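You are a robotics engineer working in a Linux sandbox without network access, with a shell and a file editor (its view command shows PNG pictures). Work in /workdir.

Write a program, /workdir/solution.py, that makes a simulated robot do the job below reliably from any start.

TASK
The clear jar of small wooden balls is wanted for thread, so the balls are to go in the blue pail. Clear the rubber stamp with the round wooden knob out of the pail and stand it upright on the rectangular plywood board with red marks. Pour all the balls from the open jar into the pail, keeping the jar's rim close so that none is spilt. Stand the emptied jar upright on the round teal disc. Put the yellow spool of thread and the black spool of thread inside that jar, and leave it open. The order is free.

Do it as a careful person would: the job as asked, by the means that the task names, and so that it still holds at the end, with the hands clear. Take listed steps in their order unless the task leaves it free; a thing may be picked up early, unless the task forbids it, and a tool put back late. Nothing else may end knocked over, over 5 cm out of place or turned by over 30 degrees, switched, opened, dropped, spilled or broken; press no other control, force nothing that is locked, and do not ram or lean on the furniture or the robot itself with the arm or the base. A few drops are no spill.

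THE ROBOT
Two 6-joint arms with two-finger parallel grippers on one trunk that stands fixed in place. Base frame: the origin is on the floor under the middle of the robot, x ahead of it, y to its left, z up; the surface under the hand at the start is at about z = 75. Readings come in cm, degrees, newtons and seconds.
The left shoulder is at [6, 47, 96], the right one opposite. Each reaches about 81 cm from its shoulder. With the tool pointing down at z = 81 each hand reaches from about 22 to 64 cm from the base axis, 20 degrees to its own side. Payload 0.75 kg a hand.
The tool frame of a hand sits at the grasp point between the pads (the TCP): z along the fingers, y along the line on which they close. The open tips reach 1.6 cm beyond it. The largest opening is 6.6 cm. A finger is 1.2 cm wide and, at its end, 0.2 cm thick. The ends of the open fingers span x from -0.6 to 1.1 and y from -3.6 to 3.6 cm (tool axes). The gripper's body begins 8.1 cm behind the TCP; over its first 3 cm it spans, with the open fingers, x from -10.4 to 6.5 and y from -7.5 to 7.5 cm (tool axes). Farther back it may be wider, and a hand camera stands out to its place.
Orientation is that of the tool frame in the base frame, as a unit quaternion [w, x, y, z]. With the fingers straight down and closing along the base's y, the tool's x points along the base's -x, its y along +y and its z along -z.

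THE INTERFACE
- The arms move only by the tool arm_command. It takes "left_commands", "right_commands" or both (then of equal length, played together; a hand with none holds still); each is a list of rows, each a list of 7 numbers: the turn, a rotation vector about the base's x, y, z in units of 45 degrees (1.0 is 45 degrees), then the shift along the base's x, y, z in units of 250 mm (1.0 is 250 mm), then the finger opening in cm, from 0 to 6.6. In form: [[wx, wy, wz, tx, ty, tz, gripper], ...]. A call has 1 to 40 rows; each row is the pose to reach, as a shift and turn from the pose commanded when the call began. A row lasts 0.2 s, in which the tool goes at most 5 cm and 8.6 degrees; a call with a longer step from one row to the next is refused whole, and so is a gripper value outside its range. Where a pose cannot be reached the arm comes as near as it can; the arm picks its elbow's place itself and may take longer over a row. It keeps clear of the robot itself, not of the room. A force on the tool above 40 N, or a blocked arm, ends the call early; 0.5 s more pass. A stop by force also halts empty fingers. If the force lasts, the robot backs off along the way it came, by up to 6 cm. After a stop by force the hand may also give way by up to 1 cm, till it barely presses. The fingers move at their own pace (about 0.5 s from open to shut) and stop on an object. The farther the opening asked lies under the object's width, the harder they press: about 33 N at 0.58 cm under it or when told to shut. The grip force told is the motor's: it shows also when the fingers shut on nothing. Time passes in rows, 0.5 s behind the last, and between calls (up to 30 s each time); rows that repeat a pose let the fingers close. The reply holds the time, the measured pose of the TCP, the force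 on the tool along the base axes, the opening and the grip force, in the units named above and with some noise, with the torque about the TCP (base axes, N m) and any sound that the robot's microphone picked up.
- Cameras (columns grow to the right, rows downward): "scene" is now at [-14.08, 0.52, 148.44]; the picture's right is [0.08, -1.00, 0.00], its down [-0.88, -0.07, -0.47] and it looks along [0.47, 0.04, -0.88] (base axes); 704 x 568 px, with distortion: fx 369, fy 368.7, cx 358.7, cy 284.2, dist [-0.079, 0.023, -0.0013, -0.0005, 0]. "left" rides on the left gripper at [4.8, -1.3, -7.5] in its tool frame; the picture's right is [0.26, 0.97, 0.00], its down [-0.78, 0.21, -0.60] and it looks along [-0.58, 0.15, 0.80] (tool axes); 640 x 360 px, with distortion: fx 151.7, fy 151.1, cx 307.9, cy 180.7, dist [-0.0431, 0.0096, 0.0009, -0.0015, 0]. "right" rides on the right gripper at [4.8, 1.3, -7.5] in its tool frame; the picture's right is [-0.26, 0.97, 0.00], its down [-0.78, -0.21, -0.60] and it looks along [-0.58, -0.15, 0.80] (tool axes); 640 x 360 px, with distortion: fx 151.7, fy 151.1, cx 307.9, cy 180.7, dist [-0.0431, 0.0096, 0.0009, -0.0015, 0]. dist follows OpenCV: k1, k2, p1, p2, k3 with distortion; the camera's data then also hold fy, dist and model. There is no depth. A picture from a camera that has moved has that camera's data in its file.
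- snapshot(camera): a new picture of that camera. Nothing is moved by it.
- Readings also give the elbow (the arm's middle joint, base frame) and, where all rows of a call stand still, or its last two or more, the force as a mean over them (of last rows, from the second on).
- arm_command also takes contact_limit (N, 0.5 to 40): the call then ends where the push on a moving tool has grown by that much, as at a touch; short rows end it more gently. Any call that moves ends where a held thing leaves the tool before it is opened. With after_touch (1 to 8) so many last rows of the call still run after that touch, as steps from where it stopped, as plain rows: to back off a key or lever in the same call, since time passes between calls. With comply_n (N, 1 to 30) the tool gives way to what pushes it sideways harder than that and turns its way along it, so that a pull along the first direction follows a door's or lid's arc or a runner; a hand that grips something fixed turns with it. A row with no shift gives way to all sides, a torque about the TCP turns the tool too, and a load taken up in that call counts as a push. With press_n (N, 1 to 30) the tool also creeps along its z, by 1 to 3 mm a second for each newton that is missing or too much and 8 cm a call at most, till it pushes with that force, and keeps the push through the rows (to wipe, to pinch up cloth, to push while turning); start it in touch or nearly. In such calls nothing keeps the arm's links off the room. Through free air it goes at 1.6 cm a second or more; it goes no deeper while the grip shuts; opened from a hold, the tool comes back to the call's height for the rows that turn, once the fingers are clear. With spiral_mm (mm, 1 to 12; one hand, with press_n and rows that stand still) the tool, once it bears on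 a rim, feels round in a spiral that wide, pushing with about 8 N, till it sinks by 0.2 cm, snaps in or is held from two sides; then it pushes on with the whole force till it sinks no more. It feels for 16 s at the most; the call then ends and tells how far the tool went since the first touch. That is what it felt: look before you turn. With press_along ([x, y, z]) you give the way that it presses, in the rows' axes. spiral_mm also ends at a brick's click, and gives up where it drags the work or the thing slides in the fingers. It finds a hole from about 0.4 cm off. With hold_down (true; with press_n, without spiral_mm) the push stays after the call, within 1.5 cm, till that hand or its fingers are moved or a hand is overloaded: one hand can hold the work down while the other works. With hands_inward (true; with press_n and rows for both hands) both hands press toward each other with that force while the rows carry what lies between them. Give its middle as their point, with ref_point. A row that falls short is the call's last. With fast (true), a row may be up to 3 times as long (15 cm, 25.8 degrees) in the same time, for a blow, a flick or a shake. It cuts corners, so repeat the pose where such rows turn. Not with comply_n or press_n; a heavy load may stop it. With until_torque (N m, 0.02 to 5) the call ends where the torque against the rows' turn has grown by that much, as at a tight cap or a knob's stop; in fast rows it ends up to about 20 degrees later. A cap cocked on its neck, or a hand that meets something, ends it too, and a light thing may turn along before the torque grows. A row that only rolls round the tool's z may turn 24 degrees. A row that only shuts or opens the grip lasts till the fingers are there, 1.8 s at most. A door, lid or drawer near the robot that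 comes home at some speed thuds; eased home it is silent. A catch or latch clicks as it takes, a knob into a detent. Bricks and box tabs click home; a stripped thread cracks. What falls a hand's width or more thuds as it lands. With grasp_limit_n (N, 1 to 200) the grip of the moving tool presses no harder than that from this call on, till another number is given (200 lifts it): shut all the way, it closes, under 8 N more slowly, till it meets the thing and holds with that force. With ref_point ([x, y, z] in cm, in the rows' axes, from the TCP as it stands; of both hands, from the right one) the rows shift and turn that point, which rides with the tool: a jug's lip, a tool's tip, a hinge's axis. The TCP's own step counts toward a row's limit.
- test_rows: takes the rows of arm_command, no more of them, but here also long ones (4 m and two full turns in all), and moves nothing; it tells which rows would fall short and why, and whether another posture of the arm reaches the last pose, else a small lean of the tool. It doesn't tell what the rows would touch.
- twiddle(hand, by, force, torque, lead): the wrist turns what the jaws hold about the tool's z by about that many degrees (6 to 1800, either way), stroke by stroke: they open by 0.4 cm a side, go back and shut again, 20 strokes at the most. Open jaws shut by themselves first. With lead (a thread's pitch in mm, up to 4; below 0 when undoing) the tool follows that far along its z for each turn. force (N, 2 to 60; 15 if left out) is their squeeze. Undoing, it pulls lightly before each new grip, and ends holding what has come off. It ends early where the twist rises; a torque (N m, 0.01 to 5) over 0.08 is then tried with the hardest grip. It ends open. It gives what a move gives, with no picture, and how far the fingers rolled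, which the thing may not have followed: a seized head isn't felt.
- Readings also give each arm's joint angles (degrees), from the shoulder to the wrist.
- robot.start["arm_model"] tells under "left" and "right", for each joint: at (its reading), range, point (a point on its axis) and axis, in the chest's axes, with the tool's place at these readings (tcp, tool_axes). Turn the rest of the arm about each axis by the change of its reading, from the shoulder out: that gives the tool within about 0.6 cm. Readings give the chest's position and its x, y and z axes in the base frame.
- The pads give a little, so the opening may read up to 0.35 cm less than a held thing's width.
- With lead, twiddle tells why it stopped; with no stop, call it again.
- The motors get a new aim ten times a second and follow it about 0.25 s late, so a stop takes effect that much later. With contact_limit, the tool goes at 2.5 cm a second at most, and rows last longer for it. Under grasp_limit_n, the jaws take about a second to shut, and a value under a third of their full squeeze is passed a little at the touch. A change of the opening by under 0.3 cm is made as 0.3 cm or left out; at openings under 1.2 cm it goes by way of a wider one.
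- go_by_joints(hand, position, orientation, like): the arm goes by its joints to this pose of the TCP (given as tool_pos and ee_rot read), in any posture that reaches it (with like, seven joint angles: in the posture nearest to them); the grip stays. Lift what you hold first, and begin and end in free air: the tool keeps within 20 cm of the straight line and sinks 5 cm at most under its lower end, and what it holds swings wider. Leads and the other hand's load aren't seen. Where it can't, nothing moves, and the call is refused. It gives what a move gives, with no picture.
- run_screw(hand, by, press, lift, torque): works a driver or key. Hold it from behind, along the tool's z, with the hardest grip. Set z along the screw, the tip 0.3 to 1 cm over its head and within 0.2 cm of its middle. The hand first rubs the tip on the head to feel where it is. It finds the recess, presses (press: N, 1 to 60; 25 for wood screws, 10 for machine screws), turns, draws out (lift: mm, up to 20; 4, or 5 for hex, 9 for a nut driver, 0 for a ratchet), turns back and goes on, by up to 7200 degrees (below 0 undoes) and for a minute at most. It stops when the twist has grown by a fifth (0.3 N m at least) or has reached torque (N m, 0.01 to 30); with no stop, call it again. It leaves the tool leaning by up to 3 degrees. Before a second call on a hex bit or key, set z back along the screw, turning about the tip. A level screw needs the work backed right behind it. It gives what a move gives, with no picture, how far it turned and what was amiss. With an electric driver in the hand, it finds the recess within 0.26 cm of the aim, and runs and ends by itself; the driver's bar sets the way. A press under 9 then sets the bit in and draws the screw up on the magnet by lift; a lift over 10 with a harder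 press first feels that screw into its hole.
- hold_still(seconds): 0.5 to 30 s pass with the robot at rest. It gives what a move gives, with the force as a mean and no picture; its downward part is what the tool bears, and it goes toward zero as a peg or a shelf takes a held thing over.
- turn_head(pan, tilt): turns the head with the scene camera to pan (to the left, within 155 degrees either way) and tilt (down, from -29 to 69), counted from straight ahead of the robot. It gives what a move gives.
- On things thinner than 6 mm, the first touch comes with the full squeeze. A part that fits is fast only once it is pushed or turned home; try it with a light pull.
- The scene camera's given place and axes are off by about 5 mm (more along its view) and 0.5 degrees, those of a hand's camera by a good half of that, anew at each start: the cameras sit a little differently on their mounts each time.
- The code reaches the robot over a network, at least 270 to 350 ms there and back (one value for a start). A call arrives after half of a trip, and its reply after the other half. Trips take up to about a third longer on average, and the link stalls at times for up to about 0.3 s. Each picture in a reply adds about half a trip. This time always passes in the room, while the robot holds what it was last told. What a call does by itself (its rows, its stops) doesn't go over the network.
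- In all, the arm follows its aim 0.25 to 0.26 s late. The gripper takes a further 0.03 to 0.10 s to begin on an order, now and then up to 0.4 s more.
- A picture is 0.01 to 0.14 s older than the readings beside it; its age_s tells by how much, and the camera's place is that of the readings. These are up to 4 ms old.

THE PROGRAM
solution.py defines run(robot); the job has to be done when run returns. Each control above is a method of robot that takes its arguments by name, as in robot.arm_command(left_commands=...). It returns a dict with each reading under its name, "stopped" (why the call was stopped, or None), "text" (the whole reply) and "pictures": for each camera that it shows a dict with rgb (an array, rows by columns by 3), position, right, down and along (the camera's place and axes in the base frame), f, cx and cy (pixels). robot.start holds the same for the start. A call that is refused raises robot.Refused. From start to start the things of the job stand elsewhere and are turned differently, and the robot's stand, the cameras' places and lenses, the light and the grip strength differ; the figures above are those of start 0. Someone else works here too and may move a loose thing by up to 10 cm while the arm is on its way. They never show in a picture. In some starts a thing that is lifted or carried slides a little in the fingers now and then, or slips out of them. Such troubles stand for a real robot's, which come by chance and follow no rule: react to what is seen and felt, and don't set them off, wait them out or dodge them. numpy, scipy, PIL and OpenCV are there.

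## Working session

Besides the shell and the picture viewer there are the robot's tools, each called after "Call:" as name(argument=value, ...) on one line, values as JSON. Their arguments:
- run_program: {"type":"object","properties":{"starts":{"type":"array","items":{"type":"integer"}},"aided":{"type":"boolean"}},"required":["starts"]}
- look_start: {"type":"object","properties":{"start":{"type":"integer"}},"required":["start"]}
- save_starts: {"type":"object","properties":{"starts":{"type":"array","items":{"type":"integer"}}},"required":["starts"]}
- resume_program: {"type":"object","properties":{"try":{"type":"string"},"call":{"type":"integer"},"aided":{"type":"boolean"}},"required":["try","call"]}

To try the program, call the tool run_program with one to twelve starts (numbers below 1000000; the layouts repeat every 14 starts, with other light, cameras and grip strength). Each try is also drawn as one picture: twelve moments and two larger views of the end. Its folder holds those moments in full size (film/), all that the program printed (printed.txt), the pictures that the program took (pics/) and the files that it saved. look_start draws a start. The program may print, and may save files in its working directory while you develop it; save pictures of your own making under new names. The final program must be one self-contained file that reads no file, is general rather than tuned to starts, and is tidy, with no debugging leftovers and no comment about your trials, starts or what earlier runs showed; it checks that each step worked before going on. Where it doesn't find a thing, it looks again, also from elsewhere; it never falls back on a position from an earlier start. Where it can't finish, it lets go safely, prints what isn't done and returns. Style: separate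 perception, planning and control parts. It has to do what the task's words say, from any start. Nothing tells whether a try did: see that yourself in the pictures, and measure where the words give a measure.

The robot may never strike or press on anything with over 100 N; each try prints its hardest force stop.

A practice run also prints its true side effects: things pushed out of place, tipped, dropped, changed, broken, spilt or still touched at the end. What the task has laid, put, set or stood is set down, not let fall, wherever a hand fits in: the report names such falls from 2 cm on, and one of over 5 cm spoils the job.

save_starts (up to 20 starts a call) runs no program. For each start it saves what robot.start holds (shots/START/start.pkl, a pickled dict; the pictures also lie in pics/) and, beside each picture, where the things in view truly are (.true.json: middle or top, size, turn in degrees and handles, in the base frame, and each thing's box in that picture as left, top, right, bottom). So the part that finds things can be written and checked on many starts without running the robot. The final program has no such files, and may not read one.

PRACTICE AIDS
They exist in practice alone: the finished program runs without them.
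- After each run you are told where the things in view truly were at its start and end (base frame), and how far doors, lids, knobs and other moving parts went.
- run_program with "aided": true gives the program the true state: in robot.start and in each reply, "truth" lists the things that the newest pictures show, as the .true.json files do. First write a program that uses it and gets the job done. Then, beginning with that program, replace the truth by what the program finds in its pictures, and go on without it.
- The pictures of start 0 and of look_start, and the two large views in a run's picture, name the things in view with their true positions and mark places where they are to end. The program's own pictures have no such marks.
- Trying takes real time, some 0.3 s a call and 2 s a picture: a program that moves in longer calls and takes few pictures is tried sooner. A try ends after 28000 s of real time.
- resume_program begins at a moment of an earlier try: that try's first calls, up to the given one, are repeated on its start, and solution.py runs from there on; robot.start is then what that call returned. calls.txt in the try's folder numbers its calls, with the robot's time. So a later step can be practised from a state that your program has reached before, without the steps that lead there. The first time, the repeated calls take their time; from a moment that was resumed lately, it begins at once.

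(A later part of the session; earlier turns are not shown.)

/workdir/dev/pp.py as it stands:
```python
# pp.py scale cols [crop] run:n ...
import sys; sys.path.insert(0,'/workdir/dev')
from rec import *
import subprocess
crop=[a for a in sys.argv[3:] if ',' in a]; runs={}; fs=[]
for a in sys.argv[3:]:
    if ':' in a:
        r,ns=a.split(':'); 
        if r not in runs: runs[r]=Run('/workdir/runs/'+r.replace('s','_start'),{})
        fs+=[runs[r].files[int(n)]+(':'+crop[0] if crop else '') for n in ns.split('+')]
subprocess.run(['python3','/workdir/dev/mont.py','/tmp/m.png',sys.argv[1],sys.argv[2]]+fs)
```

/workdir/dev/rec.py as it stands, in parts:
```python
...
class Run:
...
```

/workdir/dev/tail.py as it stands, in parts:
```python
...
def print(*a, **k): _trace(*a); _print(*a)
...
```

```bash
cd /workdir && sed -n '/take_jar/,$p' runs/023_start43/trace.txt | grep -v 'find_pail\|fit_board\|find_spool\|thread_area' | head -100 | cut -c1-170
```

```text
#43 empty_jar/take_jar/look snapshot right
   . located [-0.01 -1.71 -5.88] [ 0.15 -0.62  0.86] matches None 
#44 t87 empty_jar/take_jar/bend_wrist r go_by_joints -> [ 43.91 -46.42 101.12] F[ 2. -1.  9.] w6.6
#45 t91 empty_jar/take_jar/travel r 17 rows d[  6.65  18.57 -14.27] g6.6 -> [ 50.46 -28.09  87.01] F[ 4. -1.  5.] w6.6
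#46 empty_jar/take_jar/look snapshot right
   . located [-0.01 -1.71 -5.88] [ 0.15 -0.62  0.86] matches None FAILED
   . range_jar [ 56.74 -21.5   74.83]
#47 t94 empty_jar/take_jar/settle r 4 rows d[ 3.2   2.66 -4.72] g6.6 -> [ 53.14 -25.27  81.7 ] F[-14.  -5.   6.] w6.6
#48 t95 empty_jar/take_jar/settle r 1 rows d[ 0.5  -0.22  0.48] g6.6 -> [ 53.73 -25.41  82.04] F[-15.  -1.   6.] w6.6
#49 empty_jar/take_jar/look snapshot right
   . range_jar [ 55.74 -21.25  75.17]
#50 t97 empty_jar/take_jar/settle r 2 rows d[ 0.42  2.57 -1.29] g6.6 -> [ 54.01 -23.13  80.71] F[-14.  -5.   8.] w6.6
#51 t98 empty_jar/take_jar/settle r 1 rows d[0.13 0.22 0.04] g6.6 -> [ 54.3  -22.8   80.76] F[-15.  -4.   6.] w6.6
#52 t99 empty_jar/take_jar/settle r 1 rows d[-0.16 -0.11 -0.01] g6.6 -> [ 54.32 -22.78  80.77] F[-8. -2.  6.] w6.6
#53 t100 empty_jar/take_jar/settle r 1 rows d[-0.18 -0.13 -0.02] g6.6 -> [ 54.41 -22.8   80.84] F[5. 2. 3.] w6.6
#54 t101 empty_jar/take_jar/settle r 1 rows d[-0.27 -0.11 -0.09] g6.6 -> [ 53.96 -22.9   80.47] F[6. 2. 1.] w6.6
#55 empty_jar/take_jar/look snapshot right
   . range_jar [ 55.42 -21.1   75.25]
#56 t103 empty_jar/take_jar/settle r 1 rows d[ 0.48  1.06 -0.06] g6.6 -> [ 54.09 -22.01  80.51] F[-14.  -4.   7.] w6.6
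#57 t104 empty_jar/take_jar/settle r 1 rows d[ 0.28  0.13 -0.11] g6.6 -> [ 54.47 -21.91  80.39] F[-14.  -4.   7.] w6.6
#58 t106 empty_jar/take_jar/settle r 2 rows d[ 1.12  1.92 -1.29] g6.6 -> [ 55.48 -20.09  79.18] F[-15.  -6.   8.] w6.6
#59 t108 take_jar/grasp/set_opening r 2 rows d[0. 0. 0.] g0.0 -> [ 55.58 -20.02  79.17] F[-12.  -4.   8.] w5.54
#60 t109 empty_jar/take_jar/withdraw r 3 rows d[0. 0. 5.] g0.0 -> [ 55.5  -19.98  82.08] F[ 16.   5. -12.] w5.54
#61 t114 empty_jar/pour/travel r 16 rows d[-11.84  29.08  18.37] g0.0 -> [ 44.29   8.83 101.78] F[ -8. -20.   1.] w5.54
#62 t118 work/empty_jar/pour r 19 rows d[-3.49  1.64 -3.81] g0.0 -> [40.59 10.76 98.2 ] F[-10. -24.  -2.] w5.54
#63 empty_jar/pour/look snapshot right
   . find_rim [42.19  8.29 93.98]
#64 t121 empty_jar/pour/tip_out r 7 rows d[ 1.17 -0.24  0.19] g0.0 -> [41.78 10.58 98.41] F[0. 4. 4.] w5.54
#65 t126 empty_jar/pour/tip_out r 21 rows d[-2.72 -2.95  1.73] g0.0 -> [39.29  7.86 98.29] F[ 8. 19. -6.] w5.54
#66 t128 empty_jar/pour/tip_out r 7 rows d[1.08 0.27 2.2 ] g0.0 -> [40.01  8.02 99.73] F[ -2.  -1. -10.] w5.54
#67 pour/tip_out/look snapshot right
   . ball_area 0.0
#68 t132 empty_jar/pour/tip_out r 9 rows d[1.71 2.52 0.65] g0.0 -> [ 41.68  10.46 102.99] F[-10. -24.  -4.] w5.54
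#69 t137 work/empty_jar/pour r 22 rows d[ 1.29 -0.89  0.97] g0.0 -> [ 43.32   9.99 102.88] F[ 6. 14. -0.] w5.54
#70 t138 work/empty_jar/pour r 2 rows d[ 0.34 -0.89  1.17] g0.0 -> [ 43.71   9.27 102.61] F[10. 23. -6.] w5.54
#71 t143 empty_jar/stand_jar/travel r 19 rows d[  4.09 -27.23 -14.82] g0.0 -> [ 47.93 -18.43  91.21] F[3. 1. 5.] w5.45
#72 empty_jar/stand_jar/look snapshot right
   . located [-0.01 -1.71 -5.88] [ 0.15 -0.62 -0.99] matches None FAILED
   . range_jar [ 48.05 -19.2   85.55]
   . find_disc [ 49.81 -11.71  75.5 ]
   . range_disc [49.56 -7.26 72.7 ]
#73 stand_jar/check_unmoved/head_view snapshot scene
   . find_disc [46.01 -9.83 75.5 ]
#74 t147 work/empty_jar/stand_jar r 4 rows d[ 1.38 12.14 -6.16] g0.0 -> [48.78 -6.83 84.55] F[-21. -12.   5.] w5.45
#75 t148 set_down/sink/settle r 1 rows d[ 0.49  0.45 -0.92] g0.0 -> [49.21 -6.27 83.59] F[-23. -12.   6.] w5.45
#76 t149 stand_jar/set_down/sink r 2 rows d[ 0.06 -0.11 -1.76] g0.0 -> [49.12 -6.23 81.84] F[-22. -10.   6.] w5.45
#77 t150 stand_jar/set_down/sink r 1 rows d[ 0.15 -0.15 -0.35] g0.0 -> [49.29 -6.29 81.35] F[-22. -12.   6.] w5.45
#78 t151 stand_jar/set_down/sink r 1 rows d[-0.02 -0.09 -0.35] g0.0 -> [49.36 -6.35 81.03] F[-23. -10.   7.] w5.45
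#79 t152 stand_jar/set_down/sink r 1 rows d[-0.09 -0.03 -0.35] g0.0 -> [49.37 -6.35 80.98] F[-7. -3.  6.] w5.45
#80 t153 stand_jar/set_down/sink r 1 rows d[-0.1  -0.03 -0.35] g0.0 -> [49.41 -6.39 80.75] F[6. 3. 3.] w5.45
#81 t154 stand_jar/set_down/sink r 1 rows d[-0.14  0.01 -0.35] g0.0 -> [49.23 -6.51 80.1 ] F[-15.  -7.   6.] w5.45
#82 t156 stand_jar/set_down/sink r 1 rows d[ 0.04  0.13 -0.35] g0.0 -> [49.24 -6.48 79.9 ] F[-3. -3.  5.] w5.45
#83 t156 stand_jar/set_down/sink r 1 rows d[ 0.03  0.1  -0.35] g0.0 -> [49.18 -6.4  79.65] F[-6. -4.  5.] w5.45
#84 t158 stand_jar/set_down/sink r 1 rows d[ 0.09  0.02 -0.35] g0.0 -> [49.28 -6.27 79.64] F[-23. -12.  12.] w5.45
#85 t159 stand_jar/set_down/sink r 1 rows d[-0.01 -0.11 -0.35] g0.0 -> [49.37 -6.25 79.62] F[-16.  -8.  11.] w5.45
#86 t160 stand_jar/set_down/sink r 1 rows d[-0.1  -0.13 -0.35] g0.0 -> [49.4  -6.22 79.6 ] F[-20. -10.  15.] w5.45
#87 t161 stand_jar/set_down/unload r 1 rows d[0.  0.  0.4] g0.0 -> [49.41 -6.21 79.59] F[1. 1. 7.] w5.45
#88 t162 stand_jar/set_down/unload r 1 rows d[0.  0.  0.4] g0.0 -> [49.4  -6.21 79.59] F[13.  8.  2.] w5.45
#89 t163 stand_jar/set_down/set_opening r 2 rows d[0. 0. 0.] g6.6 -> [49.19 -6.44 79.16] F[8. 4. 1.] w6.6
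#90 t165 stand_jar/set_down/withdraw r 4 rows d[ 0.77 -3.36  5.53] g6.6 -> [49.8  -9.78 82.47] F[ 23.  10. -11.] w6.6
#91 t170 look_around/park/travel r 22 rows d[ -5.29 -32.54  18.92] g6.6 -> [ 45.15 -42.   103.24] F[15. -1. -5.] w6.6
#92 t172 look_around/park/travel r 4 rows d[-1.3  -4.38 -1.85] g6.6 -> [ 43.69 -46.62 102.47] F[2. 2. 9.] w6.6
#93 work/look_around/head_view snapshot scene
   . find_disc [46.06 -9.83 75.5 ]
   . match_body jar (0.159, array([49.29, -8.77, 75.  ]), (0, 0))
#94 t180 empty_jar/take_jar/travel r 22 rows d[  5.66  30.39 -14.87] g6.6 -> [ 49.02 -16.17  87.33] F[5. 1. 5.] w6.6
#95 empty_jar/take_jar/look snapshot right
   . located [-0.01 -1.71 -5.88] [ 0.15 -0.62  0.61] matches None FAILED
   . range_jar None
Setback: the jar is no longer where it was.
#96 t182 work/recover/withdraw r 4 rows d[ 0.08 -3.46  5.5 ] g6.6 -> [ 49.03 -19.64  90.52] F[12.  3. -8.] w6.6
#97 t187 look_around/park/travel r 21 rows d[ -5.18 -26.74  10.87] g6.6 -> [ 44.33 -46.4  103.24] F[16. -3. -6.] w6.6
#98 work/look_around/head_view snapshot scene
   . find_disc [46.05 -9.83 75.5 ]
   . match_body jar (0.156, array([49.29, -8.77, 75.  ]), (0, 0))
#99 t195 empty_jar/take_jar/travel r 22 rows d[  5.02  30.17 -15.64] g6.6 -> [ 48.97 -16.36  88.31] F[5. 1. 5.] w6.6
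#100 empty_jar/take_jar/look snapshot right
   . located [-0.01 -1.71 -5.88] [ 0.15 -0.62  0.61] matches None FAILED
   . range_jar None
Setback: the jar is no longer where it was.
#101 t201 look_around/park/travel r 21 rows d[ -5.09 -29.95  13.21] g6.6 -> [ 44.17 -46.18 100.65] F[14.  0. -4.] w6.6
#102 work/look_around/head_view snapshot scene
   . find_disc [46.05 -9.83 75.5 ]
   . match_body jar (0.157, array([49.29, -8.77, 75.  ]), (0, 0))
#103 t208 empty_jar/take_jar/travel r 21 rows d[  5.18  29.95 -13.05] g6.6 -> [ 49.02 -16.37  88.3 ] F[5. 0. 5.] w6.6
#104 empty_jar/take_jar/look snapshot right
   . located [-0.01 -1.71 -5.88] [ 0.15 -0.62  0.61] matches None FAILED
   . range_jar None
Setback: the jar is no longer where it was.
#105 t214 look_around/park/travel r 21 rows d[ -5.12 -29.93  13.18] g6.6 -> [ 44.46 -46.06 100.75] F[14. -1. -5.] w6.6
#106 work/look_around/head_view snapshot scene
   . find_disc [46.06 -9.83 75.5 ]
   . match_body jar (0.157, array([49.29, -8.77, 75.  ]), (0, 0))
#107 t222 empty_jar/take_jar/travel r 21 rows d[  4.89  29.83 -13.15] g6.6 -> [ 49.07 -16.47  88.54] F[4. 0. 5.] w6.6
#108 empty_jar/take_jar/look snapshot right
   . located [-0.01 -1.71 -5.88] [ 0.15 -0.62  0.61] matches None FAILED
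   . range_jar None
Setback: the jar is no longer where it was.
#109 t228 look_around/park/travel r 21 rows d[ -5.17 -29.83  13.11] g6.6 -> [ 44.18 -46.21 100.57] F[15. -2. -5.] w6.6
#110 work/look_around/head_view snapshot scene
```

```bash
cd /workdir && for s in 48 47; do echo == $s; grep -B26 -A12 'jar slipped' runs/023_start$s/trace.txt | cut -c1-170; done
```

```text
== 48
   . find_full_jar [ 50.27 -22.83  75.  ]
   . find_spool yellow [ 30.73 -10.48  75.  ]
   . find_spool black [ 38.9  -23.32  75.  ]
#40 empty_jar/take_jar/look snapshot right
   . located [ 0.44  0.87 -0.75] [ 0.09 -0.13  0.43] matches None 
#41 t78 empty_jar/take_jar/bend_wrist r go_by_joints -> [ 43.97 -46.97 101.59] F[ 2. -2. 10.] w6.6
#42 t82 empty_jar/take_jar/travel r 19 rows d[  3.27  16.74 -14.31] g6.6 -> [ 47.25 -30.39  87.18] F[ 4. -1.  5.] w6.6
#43 empty_jar/take_jar/look snapshot right
   . located [-1.85 -1.14 -4.04] [ 0.84 -0.17  0.08] matches None 
   . range_jar [ 49.44 -22.31  75.15]
#44 t85 empty_jar/take_jar/settle r 3 rows d[-0.68  3.24 -3.77] g6.6 -> [ 46.04 -27.25  83.01] F[-12.  -2.   7.] w6.6
#45 t86 empty_jar/take_jar/settle r 1 rows d[0.57 0.02 0.27] g6.6 -> [ 46.58 -27.04  83.25] F[-12.  -2.   5.] w6.6
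#46 empty_jar/take_jar/look snapshot right
   . range_jar [ 49.19 -22.23  75.17]
#47 t88 empty_jar/take_jar/settle r 2 rows d[ 0.74  2.51 -1.31] g6.6 -> [ 47.29 -24.58  81.97] F[-13.  -3.   6.] w6.6
#48 empty_jar/take_jar/look snapshot right
   . range_jar [ 49.09 -22.26  75.08]
#49 t89 empty_jar/take_jar/settle r 1 rows d[ 0.24  1.01 -0.54] g6.6 -> [ 47.51 -23.64  81.37] F[-12.  -3.   7.] w6.6
#50 t90 empty_jar/take_jar/settle r 1 rows d[ 0.14  0.   -0.04] g6.6 -> [ 47.77 -23.58  81.36] F[-6. -2.  6.] w6.6
#51 t91 empty_jar/take_jar/settle r 1 rows d[-0.12 -0.06 -0.03] g6.6 -> [ 47.74 -23.59  81.27] F[-6. -2.  3.] w6.6
#52 t92 empty_jar/take_jar/settle r 2 rows d[ 0.73  2.05 -1.24] g6.6 -> [ 48.32 -21.69  80.14] F[-12.  -4.   7.] w6.6
#53 t93 empty_jar/take_jar/settle r 1 rows d[ 0.15  0.15 -0.11] g6.6 -> [ 48.44 -21.46  80.04] F[-13.  -4.   7.] w6.6
#54 t95 take_jar/grasp/set_opening r 2 rows d[0. 0. 0.] g0.0 -> [ 48.52 -21.43  80.  ] F[-10.  -2.   7.] w5.37
#55 t97 empty_jar/take_jar/withdraw r 3 rows d[0. 0. 5.] g0.0 -> [ 48.48 -21.35  83.52] F[ 14.   3. -10.] w5.37
#56 t100 empty_jar/pour/travel r 20 rows d[-10.84  41.51  17.86] g0.0 -> [ 48.89 -21.03 100.89] F[-4.  0. -1.] w0.0 stopped in row 7 (right hand): the held thing left the
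#57 t101 pour/travel/check_hold r hold_still -> [ 48.9  -21.04 100.9 ] F[-3. -1. -1.] w0.0
Setback: the jar slipped out of the fingers.
#58 t104 look_around/park/travel r 14 rows d[ -5.74 -25.79   1.42] g0.0 -> [ 43.39 -46.59 102.59] F[14.  1. -6.] w0.0
#59 work/look_around/head_view snapshot scene
   . find_pail [36.78 18.73 75.  ]
   . fit_board [36.05 36.8  75.6 ]
   . find_disc [ 45.12 -10.08  75.5 ]
   . match_body jar (0.156, array([ 51. , -21.7,  75. ]), (0, 0))
   . find_full_jar [ 51.  -21.7  75. ]
   . find_spool yellow [ 30.73 -10.48  75.  ]
   . find_spool black [ 38.89 -23.31  75.  ]
#60 t111 empty_jar/take_jar/travel r 17 rows d[  2.65  18.11 -14.56] g6.6 -> [ 45.78 -28.71  88.77] F[4. 1. 6.] w6.6
#61 empty_jar/take_jar/look snapshot right
   . located [-1.47 -1.17 -3.65] [ 0.79 -0.24 -0.12] matches None 
== 47
   . fit_board [47.65 35.85 75.6 ]
   . find_disc [52.01 -9.87 75.5 ]
   . match_body jar (0.145, array([ 55.66, -21.63,  75.  ]), (0, 0))
   . find_full_jar [ 55.66 -21.63  75.  ]
   . find_spool yellow [40.69 -6.24 75.  ]
   . find_spool black [ 36.18 -17.54  75.  ]
#57 empty_jar/take_jar/look snapshot right
   . located [-3.54 -1.44  1.07] [ 0.36 -0.14  0.07] matches None 
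#58 t117 empty_jar/take_jar/bend_wrist r go_by_joints -> [ 43.69 -46.92 101.86] F[ 1. -2.  8.] w6.6
#59 t121 empty_jar/take_jar/travel r 14 rows d[  3.55  25.84 -14.22] g6.6 -> [ 47.14 -20.89  87.66] F[2. 2. 5.] w6.6
#60 empty_jar/take_jar/look snapshot right
   . located [-2.97 -2.46  4.54] [1.01 1.36 0.49] matches None 
   . range_jar [ 56.01 -21.88  75.  ]
#61 t123 empty_jar/take_jar/settle r 4 rows d[ 2.45 -2.03 -4.87] g6.6 -> [ 49.23 -23.21  82.34] F[-8. -7.  6.] w6.6
#62 t124 empty_jar/take_jar/settle r 1 rows d[0.3  0.25 0.38] g6.6 -> [ 49.52 -23.    82.5 ] F[-8. -6.  5.] w6.6
#63 empty_jar/take_jar/look snapshot right
   . range_jar [ 56.01 -21.88  75.  ]
#64 t126 empty_jar/take_jar/settle r 2 rows d[ 2.86 -0.09 -1.41] g6.6 -> [ 52.34 -23.15  81.25] F[-9. -6.  8.] w6.6
#65 empty_jar/take_jar/look snapshot right
   . range_jar [ 56.01 -22.06  75.08]
#66 t128 empty_jar/take_jar/settle r 1 rows d[ 1.01 -0.21 -0.6 ] g6.6 -> [ 53.29 -23.34  80.66] F[-10.  -7.   7.] w6.6
#67 t129 empty_jar/take_jar/settle r 2 rows d[ 2.3  -0.1  -1.36] g6.6 -> [ 55.59 -23.49  79.14] F[-9. -6.  7.] w6.6
#68 t131 take_jar/grasp/set_opening r 2 rows d[0. 0. 0.] g0.0 -> [ 55.71 -23.38  79.16] F[-5. -2.  5.] w5.37
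#69 t132 empty_jar/take_jar/withdraw r 3 rows d[0. 0. 5.] g0.0 -> [ 55.69 -23.53  82.33] F[ 12.   9. -12.] w5.35
#70 t135 empty_jar/pour/travel r 17 rows d[-12.93  31.61  18.32] g0.0 -> [ 55.82 -22.84 100.14] F[-4. -3. -2.] w0.0 stopped in row 7 (right hand): the held thing left the
#71 t136 pour/travel/check_hold r hold_still -> [ 55.83 -22.84 100.15] F[-3. -3. -1.] w0.0
Setback: the jar slipped out of the fingers.
#72 t139 look_around/park/travel r 11 rows d[-12.84 -25.52   1.44] g0.0 -> [ 43.19 -48.29 101.78] F[14.  2. -4.] w0.0
#73 work/look_around/head_view snapshot scene
   . find_pail [41.88  8.5  75.  ]
   . fit_board [47.65 35.85 75.6 ]
   . find_disc [52.01 -9.87 75.5 ]
   . match_body jar (0.133, array([ 56.67, -21.  ,  75.  ]), (0, 0))
   . find_full_jar [ 56.67 -21.    75.  ]
   . find_spool yellow [40.69 -6.24 75.  ]
   . find_spool black [ 36.18 -17.54  75.  ]
#74 t145 empty_jar/take_jar/travel r 14 rows d[  4.41  26.33 -14.48] g6.6 -> [ 47.39 -22.11  88.26] F[2. 1. 6.] w6.58
#75 empty_jar/take_jar/look snapshot right
   . located [-3.14 -2.5   4.38] [1.06 1.45 0.47] matches None 
```

```bash
cd /workdir && python3 - <<'EOF'
import sys; sys.path.insert(0,'dev')
from rec import *
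for p,ns in (('023_start48',[55,56]),('023_start47',[70]),('023_start43',[70,71,74])):
    r=Run('runs/'+p,{})
    for n in ns:
        name,kw,rep,c=r.d['log'][n-1]
        print(p,n,c,'\n  ',' | '.join(l for l in rep['text'].split('\n') if not l.startswith(('left','chest','head')))[:900])
        if n==71 or n==56: print(np.array(kw['right_commands'])[:,:6].round(2)*[45,45,45,25,25,25])
EOF
python3 dev/pp.py 1 3 023s43:43+46+55+63+72+95
```

```text
023_start48 55 empty_jar/take_jar/withdraw 
   t: 96.7 | right_tool_pos: [48.48, -21.35, 83.52] | right_ee_rot: [0.396, -0.501, 0.701, 0.318] | right_force: [14.2, 2.6, -10.0] | right_torque: [0.29, 0.01, 0.11] | right_gripper_width: 5.37 | right_gripper_force: 22.3 | right_joint angles: [13.1, 33.5, 0.0, 111.3, -85.2, -50.4, 44.2] | right_elbow: [27.02, -42.1, 117.71] | right joints allow a turn about the tool's z of: [130.0, -220.0]
023_start48 56 empty_jar/pour/travel 
   t: 99.5 | right_tool_pos: [48.89, -21.03, 100.89] | right_ee_rot: [0.414, -0.494, 0.693, 0.323] | right_force: [-3.7, 0.4, -1.1] | right_torque: [-0.05, -0.07, -0.28] | right_gripper_width: 0.0 | right_gripper_force: 17.0 | right_joint angles: [13.2, 12.6, 0.0, 105.5, -103.6, -52.9, 76.1] | right_elbow: [18.0, -44.19, 124.0] | right joints allow a turn about the tool's z of: [100.0, -250.0] | heard: thud | stopped in row 7 (right hand): the held thing left the tool; the commanded pose is now the measured one
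[[  0.45  -0.45  -0.     0.     0.     3.  ]
 [  0.9   -0.45  -0.     0.     0.     6.  ]
 [  1.35  -0.9   -0.     0.     0.     9.  ]
 [  1.8   -1.35  -0.     0.     0.    12.  ]
 [  2.25  -1.8   -0.     0.     0.    15.  ]
 [  2.7   -1.8   -0.     0.     0.    17.75]
 [  4.05  -2.7   -1.8   -0.75   3.25  17.75]
 [  5.4   -3.6   -4.05  -1.75   6.5   17.75]
 [  6.75  -4.5   -5.85  -2.5    9.5   17.75]
 [  8.1   -5.4   -7.65  -3.25  12.75  17.75]
 [  9.9   -6.3   -9.45  -4.25  16.    17.75]
 [ 11.25  -6.75 -11.25  -5.    19.25  17.75]
 [ 12.6   -7.65 -13.05  -5.75  22.25  17.75]
 [ 13.95  -8.55 -15.3   -6.75  25.5   17.75]
 [ 15.3   -9.45 -17.1   -7.5   28.75  17.75]
 [ 17.1  -10.35 -18.9   -8.25  32.    17.75]
 [ 18.45 -10.8  -20.7   -9.25  35.    17.75]
 [ 19.8  -11.7  -22.5  -10.    38.25  17.75]
 [ 21.15 -12.6  -24.3  -10.75  41.5   17.75]
 [ 21.15 -12.6  -24.3  -10.75  41.5   17.75]]
023_start47 70 empty_jar/pour/travel 
   t: 134.8 | right_tool_pos: [55.82, -22.84, 100.14] | right_ee_rot: [0.467, 0.064, 0.882, -0.01] | right_force: [-4.2, -3.3, -1.7] | right_torque: [0.1, -0.07, 0.3] | right_gripper_width: 0.0 | right_gripper_force: 26.1 | right_joint angles: [37.6, 17.0, 0.0, 95.7, 117.1, -39.2, -92.8] | right_elbow: [17.52, -38.22, 122.88] | right joints allow a turn about the tool's z of: [260.0, -80.0] | heard: thud | stopped in row 7 (right hand): the held thing left the tool; the commanded pose is now the measured one
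023_start43 70 work/empty_jar/pour 
   t: 138.4 | right_tool_pos: [43.71, 9.27, 102.61] | right_ee_rot: [0.629, -0.208, 0.725, 0.187] | right_force: [10.5, 23.0, -6.4] | right_torque: [0.05, 0.28, 0.26] | right_gripper_width: 5.54 | right_gripper_force: 31.9 | right_joint angles: [65.2, 36.1, 0.0, 76.2, 70.7, -34.4, -61.4] | right_elbow: [15.39, -26.62, 116.7] | right joints allow a turn about the tool's z of: [230.0, -110.0]
023_start43 71 empty_jar/stand_jar/travel 
   t: 143.2 | right_tool_pos: [47.93, -18.43, 91.21] | right_ee_rot: [-0.292, 0.685, -0.506, -0.436] | right_force: [2.8, 0.9, 4.6] | right_torque: [0.23, 0.22, 0.18] | right_gripper_width: 5.45 | right_gripper_force: 28.7 | right_joint angles: [13.8, 39.2, 0.0, 81.4, -116.0, -81.4, 62.5] | right_elbow: [28.89, -41.4, 115.51] | right joints allow a turn about the tool's z of: [110.0, -230.0]
[[  0.45   0.    -0.     0.     0.     0.  ]
 [ -0.9    0.45   5.85   0.25  -2.     0.  ]
 [ -1.8    0.9   11.7    0.75  -4.25   0.  ]
 [ -2.7    1.35  17.55   1.    -6.25   0.  ]
 [ -3.6    1.8   23.4    1.25  -8.5    0.  ]
 [ -4.5    2.25  29.25   1.5  -10.5    0.  ]
 [ -5.4    2.7   35.1    2.   -12.5    0.  ]
 [ -6.75   3.15  40.95   2.25 -14.75   0.  ]
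 [ -7.65   3.6   46.8    2.5  -16.75   0.  ]
 [ -8.55   4.05  52.65   2.75 -18.75   0.  ]
 [ -9.45   4.5   58.5    3.25 -21.     0.  ]
 [-10.35   4.95  64.35   3.5  -23.     0.  ]
 [-11.7    5.4   70.2    3.75 -25.25   0.  ]
 [-12.6    5.85  76.05   4.   -27.25   0.  ]
 [-14.4    6.3   76.05   4.   -27.25  -3.  ]
 [-16.2    6.75  76.05   4.   -27.25  -6.  ]
 [-18.     7.2   76.05   4.   -27.25  -9.  ]
 [-19.8    8.1   75.6    4.   -27.25 -11.75]
 [-21.6    8.55  75.6    4.   -27.25 -14.75]]
023_start43 74 work/empty_jar/stand_jar 
   t: 146.6 | right_tool_pos: [48.78, -6.83, 84.55] | right_ee_rot: [-0.276, 0.698, -0.511, -0.419] | right_force: [-21.2, -11.6, 4.9] | right_torque: [-0.04, 0.1, 0.3] | right_gripper_width: 5.45 | right_gripper_force: 28.2 | right_joint angles: [26.1, 54.5, 0.0, 63.5, -114.8, -71.9, 70.3] | right_elbow: [30.99, -34.7, 108.59] | right joints allow a turn about the tool's z of: [100.0, -240.0]
```

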